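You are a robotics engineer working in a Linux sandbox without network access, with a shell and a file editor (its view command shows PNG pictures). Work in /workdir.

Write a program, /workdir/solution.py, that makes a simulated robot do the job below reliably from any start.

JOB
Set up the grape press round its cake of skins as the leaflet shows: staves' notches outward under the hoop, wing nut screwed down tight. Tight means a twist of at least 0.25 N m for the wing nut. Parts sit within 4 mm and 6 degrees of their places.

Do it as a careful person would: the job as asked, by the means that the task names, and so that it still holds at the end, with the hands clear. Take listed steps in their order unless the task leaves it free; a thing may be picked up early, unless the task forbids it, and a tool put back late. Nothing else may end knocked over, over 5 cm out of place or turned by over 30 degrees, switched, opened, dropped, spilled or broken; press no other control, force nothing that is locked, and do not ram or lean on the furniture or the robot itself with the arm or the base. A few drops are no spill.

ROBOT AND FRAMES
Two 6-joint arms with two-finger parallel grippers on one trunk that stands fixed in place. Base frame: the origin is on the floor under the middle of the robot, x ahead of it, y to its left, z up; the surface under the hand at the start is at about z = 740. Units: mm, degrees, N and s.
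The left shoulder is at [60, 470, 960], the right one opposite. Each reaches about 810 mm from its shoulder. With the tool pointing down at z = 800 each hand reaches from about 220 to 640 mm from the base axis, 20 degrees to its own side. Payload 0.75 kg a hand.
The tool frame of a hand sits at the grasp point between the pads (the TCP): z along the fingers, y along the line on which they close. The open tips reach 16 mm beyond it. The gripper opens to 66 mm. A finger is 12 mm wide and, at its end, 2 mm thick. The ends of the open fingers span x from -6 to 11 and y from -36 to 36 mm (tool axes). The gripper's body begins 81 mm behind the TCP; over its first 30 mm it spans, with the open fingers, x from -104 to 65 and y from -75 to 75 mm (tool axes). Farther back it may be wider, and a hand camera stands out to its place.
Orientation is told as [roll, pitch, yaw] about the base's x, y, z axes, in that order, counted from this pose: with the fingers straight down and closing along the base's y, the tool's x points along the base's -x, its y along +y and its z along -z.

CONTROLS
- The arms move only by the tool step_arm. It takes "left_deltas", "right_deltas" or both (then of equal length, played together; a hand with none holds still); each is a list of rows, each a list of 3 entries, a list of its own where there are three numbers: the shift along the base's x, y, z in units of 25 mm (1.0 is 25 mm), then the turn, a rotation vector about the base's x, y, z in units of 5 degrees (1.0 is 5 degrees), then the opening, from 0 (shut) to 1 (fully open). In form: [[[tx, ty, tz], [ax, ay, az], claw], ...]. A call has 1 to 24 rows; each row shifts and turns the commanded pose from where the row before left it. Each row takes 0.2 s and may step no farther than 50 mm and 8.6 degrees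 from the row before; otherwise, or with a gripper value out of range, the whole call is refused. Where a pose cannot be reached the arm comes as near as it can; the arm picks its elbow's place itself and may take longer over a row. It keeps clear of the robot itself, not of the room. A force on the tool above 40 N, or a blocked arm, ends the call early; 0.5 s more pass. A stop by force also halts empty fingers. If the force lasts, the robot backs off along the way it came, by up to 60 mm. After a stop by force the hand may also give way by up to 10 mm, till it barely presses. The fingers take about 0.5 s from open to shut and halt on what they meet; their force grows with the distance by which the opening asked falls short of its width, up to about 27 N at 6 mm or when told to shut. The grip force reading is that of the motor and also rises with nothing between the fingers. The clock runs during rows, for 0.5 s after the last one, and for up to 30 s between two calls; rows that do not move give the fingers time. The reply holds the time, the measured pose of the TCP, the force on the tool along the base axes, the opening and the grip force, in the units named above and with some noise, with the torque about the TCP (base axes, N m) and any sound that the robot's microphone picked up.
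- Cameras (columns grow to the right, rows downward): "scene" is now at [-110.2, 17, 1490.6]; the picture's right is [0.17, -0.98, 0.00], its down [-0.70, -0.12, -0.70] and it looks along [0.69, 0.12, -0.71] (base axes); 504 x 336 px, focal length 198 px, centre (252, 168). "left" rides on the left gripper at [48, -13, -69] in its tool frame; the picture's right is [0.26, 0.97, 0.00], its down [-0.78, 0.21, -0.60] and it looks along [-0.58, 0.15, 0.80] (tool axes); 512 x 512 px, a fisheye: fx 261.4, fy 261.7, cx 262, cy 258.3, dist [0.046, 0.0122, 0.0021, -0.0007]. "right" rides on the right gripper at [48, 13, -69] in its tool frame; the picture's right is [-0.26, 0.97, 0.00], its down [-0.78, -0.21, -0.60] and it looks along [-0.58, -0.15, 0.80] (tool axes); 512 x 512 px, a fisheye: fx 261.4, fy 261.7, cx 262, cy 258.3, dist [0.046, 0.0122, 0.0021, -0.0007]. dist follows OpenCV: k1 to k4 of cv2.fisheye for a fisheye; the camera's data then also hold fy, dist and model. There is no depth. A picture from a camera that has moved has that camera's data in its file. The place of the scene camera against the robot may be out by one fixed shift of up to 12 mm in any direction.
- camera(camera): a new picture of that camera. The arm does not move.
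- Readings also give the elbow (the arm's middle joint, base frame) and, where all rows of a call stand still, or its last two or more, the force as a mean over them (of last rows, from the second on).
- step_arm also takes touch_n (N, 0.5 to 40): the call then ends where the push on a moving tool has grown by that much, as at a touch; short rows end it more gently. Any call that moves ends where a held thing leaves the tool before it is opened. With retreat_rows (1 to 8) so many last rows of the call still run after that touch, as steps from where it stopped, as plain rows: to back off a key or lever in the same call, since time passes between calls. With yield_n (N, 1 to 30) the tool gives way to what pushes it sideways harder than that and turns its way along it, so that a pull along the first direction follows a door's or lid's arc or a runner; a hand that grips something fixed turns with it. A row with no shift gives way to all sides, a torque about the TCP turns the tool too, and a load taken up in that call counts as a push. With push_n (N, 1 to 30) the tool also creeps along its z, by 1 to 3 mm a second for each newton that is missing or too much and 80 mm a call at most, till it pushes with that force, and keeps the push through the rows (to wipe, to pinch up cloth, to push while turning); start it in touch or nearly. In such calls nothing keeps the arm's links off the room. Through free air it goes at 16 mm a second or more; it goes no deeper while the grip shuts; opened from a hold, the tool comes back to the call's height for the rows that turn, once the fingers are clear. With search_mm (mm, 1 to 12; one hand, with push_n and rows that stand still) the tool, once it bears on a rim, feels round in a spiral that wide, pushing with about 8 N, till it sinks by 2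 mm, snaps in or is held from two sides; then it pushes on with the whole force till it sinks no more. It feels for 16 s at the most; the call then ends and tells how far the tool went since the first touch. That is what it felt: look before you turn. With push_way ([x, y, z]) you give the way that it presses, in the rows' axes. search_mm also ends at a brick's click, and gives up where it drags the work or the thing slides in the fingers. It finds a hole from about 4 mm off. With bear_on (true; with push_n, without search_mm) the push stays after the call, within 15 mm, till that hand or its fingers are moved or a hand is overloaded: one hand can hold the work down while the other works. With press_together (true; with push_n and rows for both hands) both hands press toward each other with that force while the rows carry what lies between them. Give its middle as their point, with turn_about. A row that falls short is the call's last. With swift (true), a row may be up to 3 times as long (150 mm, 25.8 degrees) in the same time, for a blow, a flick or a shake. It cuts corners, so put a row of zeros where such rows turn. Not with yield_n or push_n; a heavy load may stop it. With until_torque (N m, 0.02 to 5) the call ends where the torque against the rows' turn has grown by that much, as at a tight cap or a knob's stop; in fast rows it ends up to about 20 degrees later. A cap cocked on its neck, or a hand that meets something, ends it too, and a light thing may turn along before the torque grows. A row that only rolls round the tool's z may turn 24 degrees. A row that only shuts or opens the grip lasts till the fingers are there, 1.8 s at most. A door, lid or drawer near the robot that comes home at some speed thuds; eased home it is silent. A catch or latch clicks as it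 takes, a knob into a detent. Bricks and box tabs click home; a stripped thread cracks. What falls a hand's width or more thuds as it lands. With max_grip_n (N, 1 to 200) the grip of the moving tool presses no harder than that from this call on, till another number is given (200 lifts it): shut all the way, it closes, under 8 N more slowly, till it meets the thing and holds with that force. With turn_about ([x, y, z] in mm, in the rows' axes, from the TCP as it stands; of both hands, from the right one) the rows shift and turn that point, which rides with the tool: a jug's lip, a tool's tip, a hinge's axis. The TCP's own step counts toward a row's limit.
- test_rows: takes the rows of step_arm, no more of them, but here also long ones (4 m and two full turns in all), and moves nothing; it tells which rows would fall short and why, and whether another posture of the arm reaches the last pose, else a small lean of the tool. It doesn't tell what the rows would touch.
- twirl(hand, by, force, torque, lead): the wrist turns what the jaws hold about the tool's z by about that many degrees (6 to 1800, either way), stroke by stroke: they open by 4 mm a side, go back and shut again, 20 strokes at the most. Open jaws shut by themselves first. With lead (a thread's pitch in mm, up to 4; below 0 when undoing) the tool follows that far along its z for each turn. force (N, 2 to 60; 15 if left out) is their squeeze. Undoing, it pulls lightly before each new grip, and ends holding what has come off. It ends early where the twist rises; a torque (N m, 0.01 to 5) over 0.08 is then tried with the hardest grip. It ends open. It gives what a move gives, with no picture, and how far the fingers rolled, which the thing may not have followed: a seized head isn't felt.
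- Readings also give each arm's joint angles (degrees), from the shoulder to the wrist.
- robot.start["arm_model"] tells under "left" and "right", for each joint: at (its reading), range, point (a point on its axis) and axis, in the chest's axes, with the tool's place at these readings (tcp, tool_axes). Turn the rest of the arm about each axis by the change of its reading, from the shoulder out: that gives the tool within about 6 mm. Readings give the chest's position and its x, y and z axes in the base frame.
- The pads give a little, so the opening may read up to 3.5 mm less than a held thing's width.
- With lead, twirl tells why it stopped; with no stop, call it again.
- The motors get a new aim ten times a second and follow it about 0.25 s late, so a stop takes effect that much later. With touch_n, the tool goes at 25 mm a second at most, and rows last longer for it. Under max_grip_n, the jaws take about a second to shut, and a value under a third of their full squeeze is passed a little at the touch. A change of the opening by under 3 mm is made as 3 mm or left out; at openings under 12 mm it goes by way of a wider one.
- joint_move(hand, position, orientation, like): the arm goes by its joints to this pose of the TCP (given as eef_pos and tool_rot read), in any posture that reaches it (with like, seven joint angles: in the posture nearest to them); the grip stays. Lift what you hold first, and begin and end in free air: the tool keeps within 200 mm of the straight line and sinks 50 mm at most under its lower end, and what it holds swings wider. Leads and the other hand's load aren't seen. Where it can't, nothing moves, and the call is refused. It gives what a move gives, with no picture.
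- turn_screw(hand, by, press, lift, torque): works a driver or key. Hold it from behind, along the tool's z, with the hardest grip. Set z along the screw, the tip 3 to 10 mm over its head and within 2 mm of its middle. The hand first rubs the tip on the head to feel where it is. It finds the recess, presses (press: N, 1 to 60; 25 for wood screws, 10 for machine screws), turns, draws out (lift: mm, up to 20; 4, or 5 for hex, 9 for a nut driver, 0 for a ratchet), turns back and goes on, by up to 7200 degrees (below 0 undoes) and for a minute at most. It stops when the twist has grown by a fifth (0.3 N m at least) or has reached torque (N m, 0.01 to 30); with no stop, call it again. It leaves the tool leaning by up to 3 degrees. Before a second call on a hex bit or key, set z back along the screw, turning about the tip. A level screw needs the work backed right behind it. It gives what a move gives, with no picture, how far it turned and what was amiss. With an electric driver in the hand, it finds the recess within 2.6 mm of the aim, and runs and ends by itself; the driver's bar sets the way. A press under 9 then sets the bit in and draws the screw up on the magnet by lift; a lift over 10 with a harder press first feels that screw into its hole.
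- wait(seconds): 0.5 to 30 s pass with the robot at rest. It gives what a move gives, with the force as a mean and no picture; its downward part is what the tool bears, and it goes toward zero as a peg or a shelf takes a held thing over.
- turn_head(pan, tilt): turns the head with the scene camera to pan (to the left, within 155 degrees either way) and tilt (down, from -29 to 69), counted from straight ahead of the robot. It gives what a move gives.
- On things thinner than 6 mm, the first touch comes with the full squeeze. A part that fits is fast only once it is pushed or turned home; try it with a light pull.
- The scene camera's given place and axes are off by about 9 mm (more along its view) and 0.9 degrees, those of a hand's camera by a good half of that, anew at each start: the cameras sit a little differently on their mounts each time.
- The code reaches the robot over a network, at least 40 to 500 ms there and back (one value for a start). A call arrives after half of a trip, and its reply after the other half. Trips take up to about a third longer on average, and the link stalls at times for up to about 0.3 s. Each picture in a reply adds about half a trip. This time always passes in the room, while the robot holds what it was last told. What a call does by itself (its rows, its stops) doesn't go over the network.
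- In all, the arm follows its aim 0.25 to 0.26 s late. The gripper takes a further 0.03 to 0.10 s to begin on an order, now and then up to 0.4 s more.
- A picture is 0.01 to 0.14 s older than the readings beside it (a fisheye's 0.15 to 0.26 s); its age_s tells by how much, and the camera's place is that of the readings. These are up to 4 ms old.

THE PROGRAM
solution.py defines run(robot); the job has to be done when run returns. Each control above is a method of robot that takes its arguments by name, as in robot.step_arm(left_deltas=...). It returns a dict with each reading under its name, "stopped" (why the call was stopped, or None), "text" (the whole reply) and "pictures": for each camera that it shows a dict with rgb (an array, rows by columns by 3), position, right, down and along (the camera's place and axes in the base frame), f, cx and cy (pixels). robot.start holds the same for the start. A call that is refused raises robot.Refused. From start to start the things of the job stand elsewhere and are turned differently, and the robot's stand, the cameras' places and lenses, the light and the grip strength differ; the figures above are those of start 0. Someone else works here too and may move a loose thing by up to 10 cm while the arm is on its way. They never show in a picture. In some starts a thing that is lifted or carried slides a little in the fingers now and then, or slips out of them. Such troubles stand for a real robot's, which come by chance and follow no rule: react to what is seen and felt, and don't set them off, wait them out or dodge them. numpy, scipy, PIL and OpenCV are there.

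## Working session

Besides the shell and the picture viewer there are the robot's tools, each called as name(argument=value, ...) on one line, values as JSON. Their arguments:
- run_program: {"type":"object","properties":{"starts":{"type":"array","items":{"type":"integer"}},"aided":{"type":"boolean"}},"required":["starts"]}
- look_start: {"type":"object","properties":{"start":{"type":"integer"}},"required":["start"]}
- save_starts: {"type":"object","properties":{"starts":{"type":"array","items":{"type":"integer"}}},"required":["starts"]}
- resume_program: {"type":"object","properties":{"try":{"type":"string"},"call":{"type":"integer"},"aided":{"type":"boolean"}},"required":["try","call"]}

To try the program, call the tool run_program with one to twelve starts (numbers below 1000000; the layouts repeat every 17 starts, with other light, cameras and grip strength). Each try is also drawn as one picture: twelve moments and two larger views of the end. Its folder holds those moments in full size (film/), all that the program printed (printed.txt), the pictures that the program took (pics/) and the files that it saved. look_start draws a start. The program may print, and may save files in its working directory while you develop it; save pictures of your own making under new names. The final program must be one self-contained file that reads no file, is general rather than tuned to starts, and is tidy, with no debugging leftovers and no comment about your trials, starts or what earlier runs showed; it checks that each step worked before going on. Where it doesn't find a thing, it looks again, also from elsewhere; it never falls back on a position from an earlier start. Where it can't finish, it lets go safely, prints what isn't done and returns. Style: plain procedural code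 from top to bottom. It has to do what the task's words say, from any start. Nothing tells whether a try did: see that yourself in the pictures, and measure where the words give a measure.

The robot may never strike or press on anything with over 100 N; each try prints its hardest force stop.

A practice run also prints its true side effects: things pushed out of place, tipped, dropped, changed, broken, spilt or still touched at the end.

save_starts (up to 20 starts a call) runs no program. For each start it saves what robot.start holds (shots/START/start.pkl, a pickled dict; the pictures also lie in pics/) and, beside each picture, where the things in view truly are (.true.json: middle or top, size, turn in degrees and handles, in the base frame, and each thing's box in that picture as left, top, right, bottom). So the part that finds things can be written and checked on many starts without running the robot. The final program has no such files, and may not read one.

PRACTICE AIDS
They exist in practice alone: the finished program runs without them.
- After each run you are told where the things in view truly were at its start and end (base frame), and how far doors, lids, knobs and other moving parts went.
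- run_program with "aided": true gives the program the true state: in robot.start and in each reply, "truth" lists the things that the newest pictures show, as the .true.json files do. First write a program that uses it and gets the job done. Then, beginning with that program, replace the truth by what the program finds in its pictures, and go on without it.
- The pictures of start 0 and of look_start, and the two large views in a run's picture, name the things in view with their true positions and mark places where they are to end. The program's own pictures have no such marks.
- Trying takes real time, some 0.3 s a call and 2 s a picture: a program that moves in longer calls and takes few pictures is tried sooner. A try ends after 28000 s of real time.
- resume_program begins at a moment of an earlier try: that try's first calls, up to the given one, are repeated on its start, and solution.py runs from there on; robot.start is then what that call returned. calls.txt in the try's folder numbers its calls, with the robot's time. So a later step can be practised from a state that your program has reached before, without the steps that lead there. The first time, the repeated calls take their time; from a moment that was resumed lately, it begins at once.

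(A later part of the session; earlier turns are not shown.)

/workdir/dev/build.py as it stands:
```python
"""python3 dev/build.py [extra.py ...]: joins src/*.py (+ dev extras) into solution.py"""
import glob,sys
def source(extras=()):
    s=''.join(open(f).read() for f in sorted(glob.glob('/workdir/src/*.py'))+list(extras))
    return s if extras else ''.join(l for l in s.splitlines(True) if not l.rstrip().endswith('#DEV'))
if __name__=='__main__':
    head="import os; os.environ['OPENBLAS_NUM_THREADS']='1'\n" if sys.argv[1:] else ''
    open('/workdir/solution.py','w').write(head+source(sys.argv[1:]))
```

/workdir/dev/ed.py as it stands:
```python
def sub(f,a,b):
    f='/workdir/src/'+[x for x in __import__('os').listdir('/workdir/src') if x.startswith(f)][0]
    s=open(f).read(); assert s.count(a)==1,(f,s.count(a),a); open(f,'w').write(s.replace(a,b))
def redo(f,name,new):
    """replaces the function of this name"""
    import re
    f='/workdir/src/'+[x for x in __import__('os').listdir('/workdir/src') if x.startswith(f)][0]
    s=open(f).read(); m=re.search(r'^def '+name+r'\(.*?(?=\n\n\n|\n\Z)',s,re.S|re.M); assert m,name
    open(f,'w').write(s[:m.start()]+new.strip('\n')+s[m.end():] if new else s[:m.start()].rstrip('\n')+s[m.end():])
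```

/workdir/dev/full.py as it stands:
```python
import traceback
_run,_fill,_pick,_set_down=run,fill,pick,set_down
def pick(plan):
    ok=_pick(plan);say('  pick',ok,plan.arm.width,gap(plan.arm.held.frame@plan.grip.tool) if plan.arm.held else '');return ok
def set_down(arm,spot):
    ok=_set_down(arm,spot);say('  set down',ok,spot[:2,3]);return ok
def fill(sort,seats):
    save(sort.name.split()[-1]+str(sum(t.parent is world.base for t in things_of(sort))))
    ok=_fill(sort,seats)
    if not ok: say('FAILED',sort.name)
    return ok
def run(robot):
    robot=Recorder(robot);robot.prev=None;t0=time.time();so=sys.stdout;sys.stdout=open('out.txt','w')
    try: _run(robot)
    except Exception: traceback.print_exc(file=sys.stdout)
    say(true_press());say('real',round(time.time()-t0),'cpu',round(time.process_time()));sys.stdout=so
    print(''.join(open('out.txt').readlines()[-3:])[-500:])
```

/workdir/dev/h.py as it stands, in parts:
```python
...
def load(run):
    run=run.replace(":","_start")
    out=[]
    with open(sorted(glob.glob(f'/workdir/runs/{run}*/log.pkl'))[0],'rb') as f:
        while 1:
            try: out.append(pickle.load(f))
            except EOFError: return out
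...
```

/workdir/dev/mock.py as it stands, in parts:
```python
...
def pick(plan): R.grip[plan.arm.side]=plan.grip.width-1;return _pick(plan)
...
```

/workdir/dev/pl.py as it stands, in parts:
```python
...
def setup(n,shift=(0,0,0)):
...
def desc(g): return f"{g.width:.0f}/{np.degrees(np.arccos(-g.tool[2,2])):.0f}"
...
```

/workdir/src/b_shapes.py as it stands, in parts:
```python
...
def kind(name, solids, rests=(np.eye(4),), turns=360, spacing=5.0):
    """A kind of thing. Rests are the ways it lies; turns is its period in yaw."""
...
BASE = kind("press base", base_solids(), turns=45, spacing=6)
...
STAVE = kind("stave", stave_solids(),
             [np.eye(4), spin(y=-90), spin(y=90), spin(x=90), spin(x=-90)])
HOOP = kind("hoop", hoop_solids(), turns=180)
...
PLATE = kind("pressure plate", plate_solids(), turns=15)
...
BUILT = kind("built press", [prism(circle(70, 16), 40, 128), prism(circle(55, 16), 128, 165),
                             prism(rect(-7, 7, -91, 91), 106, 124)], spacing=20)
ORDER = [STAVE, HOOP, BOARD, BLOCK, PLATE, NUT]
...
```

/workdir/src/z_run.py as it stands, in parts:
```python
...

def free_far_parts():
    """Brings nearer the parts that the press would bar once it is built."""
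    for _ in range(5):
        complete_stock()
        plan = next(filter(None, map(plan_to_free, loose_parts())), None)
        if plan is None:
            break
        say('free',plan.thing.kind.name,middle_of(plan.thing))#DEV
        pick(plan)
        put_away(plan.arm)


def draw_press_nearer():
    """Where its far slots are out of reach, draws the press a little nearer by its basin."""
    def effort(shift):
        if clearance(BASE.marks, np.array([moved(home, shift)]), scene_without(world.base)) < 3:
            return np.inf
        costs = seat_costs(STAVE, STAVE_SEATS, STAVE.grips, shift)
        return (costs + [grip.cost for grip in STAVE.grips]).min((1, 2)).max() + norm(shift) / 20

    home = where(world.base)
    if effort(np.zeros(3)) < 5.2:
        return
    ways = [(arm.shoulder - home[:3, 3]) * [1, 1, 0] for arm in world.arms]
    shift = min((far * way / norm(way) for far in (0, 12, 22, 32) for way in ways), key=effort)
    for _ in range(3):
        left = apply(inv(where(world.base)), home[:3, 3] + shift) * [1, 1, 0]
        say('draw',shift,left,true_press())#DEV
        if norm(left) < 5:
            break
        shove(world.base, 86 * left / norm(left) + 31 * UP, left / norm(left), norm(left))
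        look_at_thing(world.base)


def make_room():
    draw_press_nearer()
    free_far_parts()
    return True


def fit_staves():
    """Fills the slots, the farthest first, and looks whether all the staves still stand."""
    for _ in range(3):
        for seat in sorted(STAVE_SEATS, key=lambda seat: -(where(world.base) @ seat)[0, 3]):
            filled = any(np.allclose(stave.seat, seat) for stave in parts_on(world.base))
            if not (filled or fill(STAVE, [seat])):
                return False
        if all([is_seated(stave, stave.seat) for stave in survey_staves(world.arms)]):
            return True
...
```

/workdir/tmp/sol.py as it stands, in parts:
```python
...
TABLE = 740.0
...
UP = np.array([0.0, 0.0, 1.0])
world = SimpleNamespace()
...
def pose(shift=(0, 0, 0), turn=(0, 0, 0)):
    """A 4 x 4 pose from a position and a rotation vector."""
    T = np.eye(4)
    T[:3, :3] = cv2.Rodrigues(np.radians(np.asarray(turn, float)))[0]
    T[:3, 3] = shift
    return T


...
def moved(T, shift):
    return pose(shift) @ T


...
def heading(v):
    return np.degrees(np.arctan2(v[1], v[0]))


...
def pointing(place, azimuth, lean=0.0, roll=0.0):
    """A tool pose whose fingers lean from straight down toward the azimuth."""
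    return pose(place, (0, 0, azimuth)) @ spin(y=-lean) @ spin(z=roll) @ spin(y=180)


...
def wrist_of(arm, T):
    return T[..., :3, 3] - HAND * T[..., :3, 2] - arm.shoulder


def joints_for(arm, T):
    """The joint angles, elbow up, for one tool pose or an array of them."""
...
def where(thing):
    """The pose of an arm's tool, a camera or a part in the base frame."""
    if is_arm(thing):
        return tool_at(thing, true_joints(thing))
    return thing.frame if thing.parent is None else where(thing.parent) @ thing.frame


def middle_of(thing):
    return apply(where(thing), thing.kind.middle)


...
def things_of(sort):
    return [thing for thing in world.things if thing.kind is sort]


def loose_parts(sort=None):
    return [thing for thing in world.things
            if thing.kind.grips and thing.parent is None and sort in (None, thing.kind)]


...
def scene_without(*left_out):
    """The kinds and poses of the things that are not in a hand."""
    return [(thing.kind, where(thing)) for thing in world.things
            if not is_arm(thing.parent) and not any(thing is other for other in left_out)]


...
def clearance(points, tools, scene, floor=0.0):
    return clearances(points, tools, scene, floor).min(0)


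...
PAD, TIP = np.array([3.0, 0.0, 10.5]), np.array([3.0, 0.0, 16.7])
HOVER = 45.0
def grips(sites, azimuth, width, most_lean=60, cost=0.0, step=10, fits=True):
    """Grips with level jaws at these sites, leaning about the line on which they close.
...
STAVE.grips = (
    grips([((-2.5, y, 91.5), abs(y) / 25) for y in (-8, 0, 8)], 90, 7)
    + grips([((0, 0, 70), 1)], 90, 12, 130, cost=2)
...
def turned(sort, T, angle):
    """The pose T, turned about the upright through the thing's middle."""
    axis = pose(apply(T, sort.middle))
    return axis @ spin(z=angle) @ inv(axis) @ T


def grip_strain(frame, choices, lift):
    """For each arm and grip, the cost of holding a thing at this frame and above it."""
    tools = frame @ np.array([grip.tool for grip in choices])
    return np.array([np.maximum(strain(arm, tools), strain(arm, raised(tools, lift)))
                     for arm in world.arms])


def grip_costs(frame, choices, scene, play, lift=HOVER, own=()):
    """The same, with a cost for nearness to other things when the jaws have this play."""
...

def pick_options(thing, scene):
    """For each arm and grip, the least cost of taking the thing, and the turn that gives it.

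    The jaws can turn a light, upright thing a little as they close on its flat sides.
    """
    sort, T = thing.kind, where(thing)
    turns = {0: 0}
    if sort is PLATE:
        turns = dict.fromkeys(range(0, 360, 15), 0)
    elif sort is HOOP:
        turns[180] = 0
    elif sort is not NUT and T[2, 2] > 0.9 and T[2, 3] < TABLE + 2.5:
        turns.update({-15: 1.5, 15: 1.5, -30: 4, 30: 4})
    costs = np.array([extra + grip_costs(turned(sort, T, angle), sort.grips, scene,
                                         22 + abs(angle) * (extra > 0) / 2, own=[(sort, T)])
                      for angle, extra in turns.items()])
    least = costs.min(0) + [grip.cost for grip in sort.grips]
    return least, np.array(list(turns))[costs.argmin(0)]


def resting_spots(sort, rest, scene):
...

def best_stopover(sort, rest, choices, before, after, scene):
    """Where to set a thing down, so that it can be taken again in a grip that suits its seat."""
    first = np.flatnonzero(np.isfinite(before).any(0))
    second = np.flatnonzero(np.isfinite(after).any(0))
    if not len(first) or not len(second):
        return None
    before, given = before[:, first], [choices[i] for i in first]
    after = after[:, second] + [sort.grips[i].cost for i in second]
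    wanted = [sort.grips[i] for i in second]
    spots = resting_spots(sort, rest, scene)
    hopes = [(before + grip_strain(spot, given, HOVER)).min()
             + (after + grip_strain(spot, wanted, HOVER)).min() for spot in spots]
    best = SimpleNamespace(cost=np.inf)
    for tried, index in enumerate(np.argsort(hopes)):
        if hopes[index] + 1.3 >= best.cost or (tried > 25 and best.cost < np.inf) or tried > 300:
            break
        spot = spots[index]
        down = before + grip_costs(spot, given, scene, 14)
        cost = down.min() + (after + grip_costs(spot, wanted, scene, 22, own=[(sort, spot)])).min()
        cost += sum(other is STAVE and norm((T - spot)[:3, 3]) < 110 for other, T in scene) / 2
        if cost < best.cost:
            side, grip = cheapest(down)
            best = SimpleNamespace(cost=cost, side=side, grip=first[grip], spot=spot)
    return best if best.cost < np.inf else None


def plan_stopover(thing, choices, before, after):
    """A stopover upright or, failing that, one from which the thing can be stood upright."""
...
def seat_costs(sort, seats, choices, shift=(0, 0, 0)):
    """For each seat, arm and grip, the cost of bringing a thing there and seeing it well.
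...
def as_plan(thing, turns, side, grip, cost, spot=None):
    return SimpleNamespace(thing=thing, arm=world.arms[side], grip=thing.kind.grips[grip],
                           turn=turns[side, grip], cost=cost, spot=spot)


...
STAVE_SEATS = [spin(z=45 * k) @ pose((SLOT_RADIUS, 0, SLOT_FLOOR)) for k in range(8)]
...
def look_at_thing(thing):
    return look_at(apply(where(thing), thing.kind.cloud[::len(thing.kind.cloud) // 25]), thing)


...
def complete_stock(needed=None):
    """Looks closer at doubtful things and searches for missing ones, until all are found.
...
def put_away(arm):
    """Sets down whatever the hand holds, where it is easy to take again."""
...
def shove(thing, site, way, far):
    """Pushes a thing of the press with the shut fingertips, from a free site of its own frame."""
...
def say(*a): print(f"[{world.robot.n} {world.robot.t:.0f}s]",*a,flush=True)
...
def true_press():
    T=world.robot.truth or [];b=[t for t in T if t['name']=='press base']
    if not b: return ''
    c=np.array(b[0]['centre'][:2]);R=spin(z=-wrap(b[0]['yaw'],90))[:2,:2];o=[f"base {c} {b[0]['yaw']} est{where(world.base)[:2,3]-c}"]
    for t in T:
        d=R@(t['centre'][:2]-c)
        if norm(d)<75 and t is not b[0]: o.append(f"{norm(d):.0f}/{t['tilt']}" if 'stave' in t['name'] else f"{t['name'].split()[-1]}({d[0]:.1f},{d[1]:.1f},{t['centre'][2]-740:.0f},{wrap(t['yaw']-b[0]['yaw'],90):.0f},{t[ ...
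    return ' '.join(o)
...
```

```bash
cd /workdir/dev; cat > e6.py <<'EOF'
from ed import *
redo('g','plan_to_free','''
def plan_to_free(thing, site):
    """How to move a part, if it could not be taken once the press is built at this site."""
    earlier = [part for part in loose_parts() if ORDER.index(part.kind) <= ORDER.index(thing.kind)]
    later = scene_without(world.base, *earlier) + [(BASE, site), (BUILT, site)]
    if pick_options(thing, later)[0].min() < 13:
        return None
    before, turns = pick_options(thing, scene_without(thing))
    stop = plan_stopover(thing, thing.kind.grips, before, np.zeros(before.shape))
    return stop and as_plan(thing, turns, stop.side, stop.grip, stop.cost, stop.spot)


def plan_site():
    """Where the press stands or, if its far slots are out of reach there, a little nearer."""
    def effort(shift):
        if clearance(BASE.marks, np.array([moved(home, shift)]), scene_without(world.base)) < 3:
            return np.inf
        costs = seat_costs(STAVE, STAVE_SEATS, STAVE.grips, shift)
        return (costs + [grip.cost for grip in STAVE.grips]).min((1, 2)).max() + norm(shift) / 20

    home = where(world.base)
    ways = [(arm.shoulder - home[:3, 3]) * [1, 1, 0] for arm in world.arms]
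    shifts = [np.zeros(3)] + [far * way / norm(way) for far in (12, 22, 32) for way in ways]
    return home if effort(shifts[0]) < 5.2 else moved(home, min(shifts, key=effort))
''')
redo('z','free_far_parts','''
def free_far_parts(site):
    """Brings nearer the parts that the press would bar once it is built."""
    for _ in range(5):
        complete_stock()
        plan = next(filter(None, (plan_to_free(part, site) for part in loose_parts())), None)
        if plan is None:
            break
        say('free',plan.thing.kind.name,middle_of(plan.thing))#DEV
        pick(plan)
        put_away(plan.arm)
''')
redo('z','draw_press_nearer','')
redo('z','make_room','''
def make_room():
    """Sees to it that the arms reach all parts and slots, if need be by drawing the press near."""
    site = plan_site()
    free_far_parts(site)
    for _ in range(3):
        left = (inv(where(world.base)) @ site)[:3, 3] * [1, 1, 0]
        if norm(left) < 6:
            break
        say('draw',left,true_press())#DEV
        shove(world.base, 86 * left / norm(left) + 31 * UP, left / norm(left), norm(left))
        look_at_thing(world.base)
    return True
''')
sub('g',"def best_stopover(sort, rest, choices, before, after, scene):","def best_stopover(sort, rest, choices, before, after, scene):")
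EOF
python3 e6.py; cd ..; sed -n 1,60p src/z_run.py | grep -n "^def\|^$" | head -30; (timeout 560 python3 dev/mock.py 9 > tmp/m9.txt 2>&1 & timeout 560 python3 dev/mock.py 5 > tmp/m6.txt 2>&1; wait); for f in tmp/m9.txt tmp/m6.txt; do grep -v "entry\|seated\|aligned\|lower\|release\|blocks\|shoved" $f | cut -c1-110; done
```

```text
1:
2:
4:
5:def begin(robot):
14:
15:
16:def free_far_parts(site):
26:
27:
28:def make_room():
40:
41:
42:def fit_staves():
52:
53:
54:def fit_hoop():
59:
60:
[0 0s] draw [-23.   22.3   0. ] 
[11 0s] stave left 7 lean 50.0 turn 0 cost 4.5  [474. 492. 791.]
[31 0s] stave left 7 lean 30.0 turn 0 cost 2.5  [511. 438. 791.]
[50 0s] stave right 7 lean 40.0 turn 0 cost 2.7  [381. -36. 791.]
[71 0s] stave left 7 lean 30.0 turn 0 cost 2.8  [621. 434. 791.]
[93 0s] stave left 7 lean 50.0 turn 0 cost 5.4  [358. 151. 791.]
[113 0s] stave right 7 lean 40.0 turn 0 cost 2.9  [391.  79. 791.]
[134 0s] stave left 7 lean 30.0 turn 0 cost 3.2  [445. 314. 796.]
[155 0s] stave NO PLAN [array([675.,  30., 791.])]
[159 0s] stave NO PLAN [array([675.,  30., 791.])]
[163 0s] stave NO PLAN [array([675.,  30., 791.])]
[0 0s] stave left 7 lean 50.0 turn 0 cost 4.6  [464. 202. 791.]
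[21 0s] stave left 7 lean 30.0 turn 0 cost 2.5  [310.  68. 791.]
[39 0s] stave left 7 lean 0.0 turn 0 cost 9.5 stop [376. 120. 791.]
[54 0s] stave right 7 lean 40.0 turn 0 cost 3.2  [317.  60. 791.]
[76 0s] stave left 7 lean 30.0 turn 0 cost 3.8  [570. 347. 791.]
[98 0s] stave left 7 lean 50.0 turn 0 cost 3.5  [540. 269. 791.]
[117 0s] stave left 7 lean 20.0 turn 0 cost 4.6  [437. 486. 791.]
[137 0s] stave left 7 lean 30.0 turn 0 cost 3.8  [639. 362. 791.]
[156 0s] stave left 7 lean 20.0 turn 0 cost 4.6  [639. 426. 791.]
[183 0s]   leans 0 [ 0. -0. -0. -0.  0. -0.  0.  0.] 
[183 0s] hoop right 4.8 lean 0.0 turn 180 cost 9.1 stop [ 388. -176.  749.]
[197 0s] hoop left 4.8 lean 35.0 turn 0 cost 2.7  [ 377. -120.  749.]
[212 0s]   fed [ 0.  0.  0. -0. -0.  0.]
[212 0s]   sunk 6.0 [0. 1. 0.] [ 0.  0.  0. -0. -0.  0.] [0.2 0.2 0.1] [-0.  0.  0.  0. -0.  0.]
[221 0s]   leans 0 [ 0. -0. -0. -0.  0. -0.  0.  0.] 
[221 0s] half board right 14 lean 20.0 turn 0 cost 11.1 stop [ 585.  -233.   759.1]
[236 0s] half board left 14 lean 20.0 turn 0 cost 4.5  [347.    0.  759.1]
[255 0s] half board right 14 lean 50.0 turn 15 cost 11.9  [ 571.  -115.   759.1]
[274 0s] block right 24 lean 0.0 turn 0 cost 10.2 stop [ 415. -402.  752.]
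[290 0s] block left 24 lean 40.0 turn 0 cost 3.8  [347. -30. 752.]
[308 0s] block right 24 lean 40.0 turn 0 cost 6.0  [ 577. -426.  752.]
[368 0s] pressure plate right 34 lean 50.0 turn 300 cost 4.1  [ 328. -352.  750.]
[396 0s] wing nut left 32.2 lean 25.0 turn 0 cost 2.6  [607. 250. 757.]
[410 0s]   pressed [ 0.   0.2 -2.   0.  -0.  -0. ] [0.2 0.2 0.1] [-0.  0. -0.  0. -0. -0.]
[532 0s]     twist 0.5 150.0 [0.2 0.2 0.1]
[536 0s]   tight left 20 -0.8
The press is set up.
```

```bash
cd /workdir; cat > tmp/t2.py <<'EOF'
import sys; sys.path.insert(0,'/workdir/dev')
from pl import *
setup(9)
s=[t for t in things_of(STAVE) if abs(middle_of(t)[0]-675)<3][0]
print(heading(where(s)[:3,0]))
def show(scene):
    c,tn=pick_options(s,scene);i=np.argsort(c.ravel())[:4];print([(int(j//c.shape[1]),desc(STAVE.grips[j%c.shape[1]]),float(round(c.ravel()[j],1)),int(tn.ravel()[j])) for j in i])
show(scene_without(s));show([]);show(scene_without(s,world.base));show([(BASE,where(world.base))]);show([(BASE,where(world.base)),(BUILT,where(world.base))])
for d in (-30,-15,0,15,30,45):
    T=turned(STAVE,where(s),d);c=grip_strain(T,STAVE.grips,HOVER);c2=grip_costs(T,STAVE.grips,[],22,own=[(STAVE,T)]);c3=grip_costs(T,STAVE.grips,scene_without(s),22,own=[(STAVE,T)])
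    print(d,np.isfinite(c).sum(1),np.isfinite(c2).sum(1),np.isfinite(c3).sum(1))
EOF
python3 tmp/t2.py
```

```text
97.0
[(0, '7/60', inf, 0), (0, '7/50', inf, 0), (0, '7/40', inf, 0), (0, '7/30', inf, 0)]
[(0, '7/60', 9.7, -30), (0, '7/60', 9.8, -30), (0, '7/60', 10.2, -30), (0, '7/60', 10.2, -30)]
[(0, '7/60', 9.7, -30), (0, '7/60', 9.8, -30), (0, '7/60', 10.2, -30), (0, '7/60', 10.2, -30)]
[(0, '7/60', inf, 0), (0, '7/50', inf, 0), (0, '7/40', inf, 0), (0, '7/30', inf, 0)]
[(0, '7/60', inf, 0), (0, '7/50', inf, 0), (0, '7/40', inf, 0), (0, '7/30', inf, 0)]
-30 [4 0] [4 0] [0 0]
-15 [0 0] [0 0] [0 0]
0 [0 0] [0 0] [0 0]
15 [0 0] [0 0] [0 0]
30 [0 0] [0 0] [0 0]
45 [0 0] [0 0] [0 0]
```

```bash
cd /workdir; cat > tmp/t2.py <<'EOF'
import sys; sys.path.insert(0,'/workdir/dev')
from pl import *
setup(9)
a=world.arms[0]
for z in (0,45):
  for hd in (-8,-23,-38,-53):
    o=[]
    for lean in (50,55,60,65,70,80,90):
        T=pointing((675,30,740+91.5+z),hd,lean)@pose(-PAD);q=joints_for(a,T);o.append(f"{lean}:{norm(wrist_of(a,T)):.0f}/{q[2]:.0f}/{q[3]:.0f}/{q[4]:.0f}")
    print(z,hd,*o)
import pickle
L=load('033:37')[0][2];print([(j['range']) for j in L['arm_model']['left']['joints']] if 'joints' in L['arm_model']['left'] else L['arm_model']['left'])
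EOF
python3 tmp/t2.py; grep -h "turn -\?[13][05] " runs/03[23]*/out.txt -A1 | grep -v "^--" | cut -c1-110 | paste - - | grep -v plate | cut -c1-200
```

```text
0 -8 50:620/11/-34/51 55:610/11/-40/47 60:602/24/-52/40 65:596/32/-66/36 70:592/36/-80/35 80:588/39/-104/38 90:592/36/-119/44
0 -23 50:602/24/-20/37 55:591/37/-31/26 60:582/44/-49/19 65:574/48/-77/15 70:569/52/-107/17 80:564/54/-139/26 90:567/53/-151/37
0 -38 50:597/30/5/31 55:586/41/8/20 60:576/47/16/10 65:568/52/74/3 70:563/55/158/8 80:557/58/172/23 90:560/56/174/36
0 -53 50:606/11/24/45 55:596/32/37/31 60:587/40/53/25 65:580/45/74/22 70:574/48/96/22 80:570/51/126/29 90:573/49/140/39
45 -8 50:622/11/-32/55 55:612/11/-37/51 60:602/23/-48/43 65:595/33/-62/37 70:589/38/-76/35 80:583/43/-101/37 90:584/42/-118/43
45 -23 50:604/19/-18/43 55:592/36/-27/30 60:582/44/-41/22 65:573/49/-64/17 70:566/53/-94/16 80:558/57/-134/24 90:559/57/-149/35
45 -38 50:600/28/4/37 55:587/40/6/25 60:576/47/11/15 65:567/52/30/6 70:560/56/139/5 80:552/60/170/19 90:552/60/174/33
45 -53 50:609/11/22/49 55:597/31/32/35 60:587/40/46/28 65:578/46/65/23 70:572/50/87/22 80:564/54/121/28 90:565/54/138/37
{'at': [43.17, 17.39, 0.01, 79.84, 0.02, 83.73, 42.91], 'range': [[-175.0, 175.0], [-104.0, 70.0], [0.0, 0.0], [2.0, 178.0], [-175.0, 175.0], [-105.0, 126.0], [-175.0, 175.0]], 'point': [[60.0, 470.0, -48.0], [60.0, 470.0, 0.0], [60.0, 470.0, 0.0], [166.8, 369.8, 268.5], [311.5, 234.0, 243.3], [383.9, 166.2, 230.8], [382.6, 167.3, 126.0]], 'axis': [[0.0, 0.0, -1.0], [0.6842, 0.7293, 0.0], [0.0, 0.0, 0.0], [0.6842, 0.7293, 0.0], [-0.7235, 0.6788, 0.1258], [0.6842, 0.7293, -0.0004], [0.0125, -0.0112, 0.9999]], 'slides': [False, False, False, False, False, False, False], 'tcp': [381.4, 168.4, 31.0], 'tool_axes': [[-0.9999, 0.0036, 0.0118], [0.0038, 0.9999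, 0.0111], [-0.0117, 0.0112, -0.9999]]}
[156 342s] stave left 7 lean 30.0 turn 15 cost 5.3  [557.9 159.1 790.9]	[163 362s]   pick False 36.9 
[169 372s] stave left 7 lean 30.0 turn 15 cost 5.3  [557.8 159.1 790.9]	[173 380s]   pick False 36.9 
[179 391s] stave left 7 lean 30.0 turn 15 cost 5.3  [557.8 159.2 791. ]	[192 410s]   pick True 5.7 [ 2.5  0.2 -0.8  0.1 -1.1 -0.2]
[236 489s] stave left 7 lean 40.0 turn 15 cost 5.0  [631.9 351.7 791.1]	[253 513s]   pick True 5.8 [ 1.6 -0.3  1.5  1.  -2.1  1.1]
[301 595s] stave left 38 lean 50.0 turn -30 cost 12.2  [617.5  -3.4 791.2]	[322 626s]   pick False 59.2 
[322 626s] stave left 38 lean 50.0 turn -30 cost 12.2  [616.8  -3.6 791.3]	[326 634s]   pick False 66.0 
[624 1120s] wing nut left 32.2 lean 40.0 turn -15 cost 5.0  [625.3 259.2 756.7]	[640 1147s]   pick True 30.8 [-0.1 -0.4  2.5 -8.2 -0.3 -9.5]
[179 383s] stave left 7 lean 30.0 turn 15 cost 5.4  [558.2 160.6 790.9]	[201 420s]   pick True 5.7 [ 0.5  0.1 -0.3  0.3 -0.5  0.4]
[308 636s] stave left 7 lean 40.0 turn 15 cost 6.9  [594.5  68.5 790.9]	[325 660s]   pick True 5.7 [ 0.9  0.4 -1.1 -0.1  0.   0.1]
[572 1172s] half board right 14 lean 30.0 turn 30 cost 11.9  [ 627.4 -340.3  759.2]	[590 1202s]   pick True 13.0 [ 1.9 -0.1  0.4  0.3  0.9 -0.6]
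[396 771s] half board right 14 lean 30.0 turn 30 cost 11.4  [ 536.5 -186.5  758.8]	[400 784s]   pick False 51.1 
[406 795s] half board right 14 lean 30.0 turn 30 cost 13.2  [ 608.7 -142.   758.8]	[426 823s]   pick True 13.3 [ 1.9 -0.2  0.8  0.3  0.4 -1.1]
[904 2016s] wing nut left 32.2 lean 45.0 turn 30 cost 8.0  [623.8 190.6 756.7]	[920 2049s]   pick False 30.9 [-0.1  0.   0.6 -0.  -0.   0. ]
[571 1015s] half board right 14 lean 40.0 turn 15 cost 16.7 stop [ 582.8 -111.8  758.8]	[588 1037s]   pick True 13.0 [ 4.3 -0.   2.3 -0.2  0.5 -0.7]
[56 160s] stave right 7 lean 50.0 turn 15 cost 6.3  [401.1 109.9 792.6]	[72 194s]   pick True 5.7 [-0.7 -0.2  0.5  0.1 -1.2  0.6]
[585 1123s] half board right 14 lean 20.0 turn -15 cost 7.4  [ 659.2 -381.3  759.2]	[598 1141s]   pick True 13.0 [-1.1 -0.2 -2.3  0.1  0.5  0.6]
[766 1389s] wing nut left 32.2 lean 50.0 turn 15 cost 6.2  [624.1 223.6 756.9]	[786 1423s]   pick True 30.8 [ 1.4  1.6  1.5 11.6  0.2  9.4]
[39 121s] stave right 7 lean 50.0 turn -15 cost 6.0  [363.4 -27.6 791. ]	[53 144s]   pick True 5.9 [ 0.6  0.2 -3.6  0.4 -0.6  0.7]
```

```bash
cd /workdir/dev; cat > e7.py <<'EOF'
from ed import *
sub('g','for y in (-8, 0, 8)], 90, 7)','for y in (-8, 0, 8)], 90, 7, 65, step=5)')
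redo('g','pick_options','''
def pick_options(thing, scene):
    """For each arm and grip, the least cost of taking the thing, and the turn that gives it.

    The jaws can turn an upright thing a little as they close on its broad sides.
    """
    sort, T = thing.kind, where(thing)
    turns = {0: 0}
    if sort is PLATE:
        turns = dict.fromkeys(range(0, 360, 15), 0)
    elif sort is HOOP:
        turns[180] = 0
    elif T[2, 2] > 0.9 and T[2, 3] < TABLE + 2.5:
        turns.update({-15: 1.5, 15: 1.5, -30: 4, 30: 4})
    costs = np.array([extra + grip_costs(turned(sort, T, angle), sort.grips, scene,
                                         22 + abs(angle) * (extra > 0) / 2, own=[(sort, T)])
                      + [np.inf if extra and grip.width > 30 else grip.cost for grip in sort.grips]
                      for angle, extra in turns.items()])
    return costs.min(0), np.array(list(turns))[costs.argmin(0)]
''')
redo('g','plan_to_free','''
def later_cost(part, site, *more):
    """The cost of taking a part when its turn comes, with the press at this site."""
    gone = [other for other in loose_parts() if ORDER.index(other.kind) <= ORDER.index(part.kind)]
    press = [(sort, site) for sort in (BASE, *more)]
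    return pick_options(part, scene_without(world.base, *gone) + press)[0].min()


def plan_to_free(part, site):
    """How to move a part, if it could hardly be taken once the press is built at this site."""
    if later_cost(part, site, BUILT) < 13:
        return None
    before, turns = pick_options(part, scene_without(part))
    stop = plan_stopover(part, part.kind.grips, before, np.zeros(before.shape))
    return stop and as_plan(part, turns, stop.side, stop.grip, stop.cost, stop.spot)
''')
redo('g','plan_site','''
def plan_site():
    """Where the press stands or, if it keeps slots or parts out of reach there, a little nearer."""
    def effort(shift):
        site = moved(home, shift)
        if clearance(BASE.marks, site[None], scene_without(world.base)) < 3 and shift.any():
            return np.inf
        slots = seat_costs(STAVE, STAVE_SEATS, STAVE.grips, shift) + [g.cost for g in STAVE.grips]
        parts = sum(min(later_cost(part, site), 30) for part in barred)
        return min(slots.min((1, 2)).max(), 30) + parts + norm(shift) / 20

    home = where(world.base)
    barred = [part for part in loose_parts() if later_cost(part, home) == np.inf]
    ways = [(arm.shoulder - home[:3, 3]) * [1, 1, 0] for arm in world.arms]
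    shifts = [np.zeros(3)] + [far * way / norm(way) for far in (12, 22, 32) for way in ways]
    return home if effort(shifts[0]) < 5.2 else moved(home, min(shifts, key=effort))
''')
redo('z','make_room','''
def make_room():
    """Sees to it that the arms reach all parts and slots, if need be by drawing the press near."""
    site = plan_site()
    for _ in range(4):
        free_far_parts(site)
        left = (inv(where(world.base)) @ site)[:3, 3] * [1, 1, 0]
        if norm(left) < 6:
            break
        say('draw',left,true_press())#DEV
        shove(world.base, 86 * left / norm(left) + 31 * UP, left / norm(left), norm(left))
        look_at_thing(world.base)
    return True
''')
EOF
python3 e7.py; cd ..; cat > tmp/t2.py <<'EOF'
import sys; sys.path.insert(0,'/workdir/dev')
from pl import *
for n in map(int,sys.argv[1:]):
    setup(n);t0=time.time();site=plan_site()
    print(n,(site-where(world.base))[:2,3],[(t.kind.name,middle_of(t)[:2].round(),float(round(c,1)),float(round(later_cost(t,site),1))) for t in loose_parts() for c in [later_cost(t,site,BUILT)] if c>10],round(time.time()-t0),flush=True)
EOF
(python3 tmp/t2.py 0 1 2 3 4 5 6 7 8 > tmp/pl1.txt 2>&1 & python3 tmp/t2.py 9 10 11 12 13 14 15 16 > tmp/pl2.txt 2>&1; wait); cat tmp/pl1.txt tmp/pl2.txt
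```

```text
0 [0. 0.] [] 14
1 [0. 0.] [('stave', array([614.,  -9.]), inf, 3.7)] 15
2 [0. 0.] [] 22
3 [0. 0.] [] 18
4 [0. 0.] [] 15
5 [0. 0.] [] 16
6 [0. 0.] [('stave', array([644., -39.]), inf, 4.8)] 14
7 [0. 0.] [] 13
8 [0. 0.] [] 16
9 [-22.5 -22.7] [('stave', array([675.,  30.]), inf, 9.8)] 29
10 [0. 0.] [('stave', array([242., 374.]), 10.3, 10.3)] 17
11 [0. 0.] [] 19
12 [0. 0.] [] 15
13 [0. 0.] [] 17
14 [0. 0.] [] 18
15 [0. 0.] [] 22
16 [0. 0.] [] 19
```

```bash
cd /workdir; (timeout 560 python3 dev/mock.py 9 > tmp/m9.txt 2>&1 & timeout 560 python3 dev/mock.py 1 > tmp/m6.txt 2>&1; wait); for f in tmp/m9.txt tmp/m6.txt; do grep -v "entry\|seated\|aligned\|lower\|release\|blocks\|shoved" $f | cut -c1-110 | sed -n '1,5p;$p'; done; python3 dev/build.py dev/rec.py dev/full.py; rm -rf tmp/src_034; cp -r src tmp/src_034
```

```text
[0 0s] draw [-22.5 -22.7   0. ] 
[11 0s] free stave [675.  30. 791.]
[29 0s] stave right 7 lean 55.0 turn 0 cost 5.2  [381. -36. 791.]
[50 0s] stave left 7 lean 40.0 turn 0 cost 2.6  [474. 492. 791.]
[71 0s] stave left 7 lean 20.0 turn 0 cost 9.0 stop [359. 270. 791.]
The press is set up.
[0 0s] free stave [614.  -9. 791.]
[16 0s] stave right 7 lean 40.0 turn 0 cost 2.7  [ 317. -150.  791.]
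[37 0s] stave right 7 lean 30.0 turn 0 cost 2.5  [309.  28. 791.]
[57 0s] stave left 7 lean 35.0 turn 0 cost 2.4  [339. 393. 791.]
[78 0s] stave left 7 lean 0.0 turn 0 cost 8.7 stop [311. 215. 791.]
The press is set up.
```

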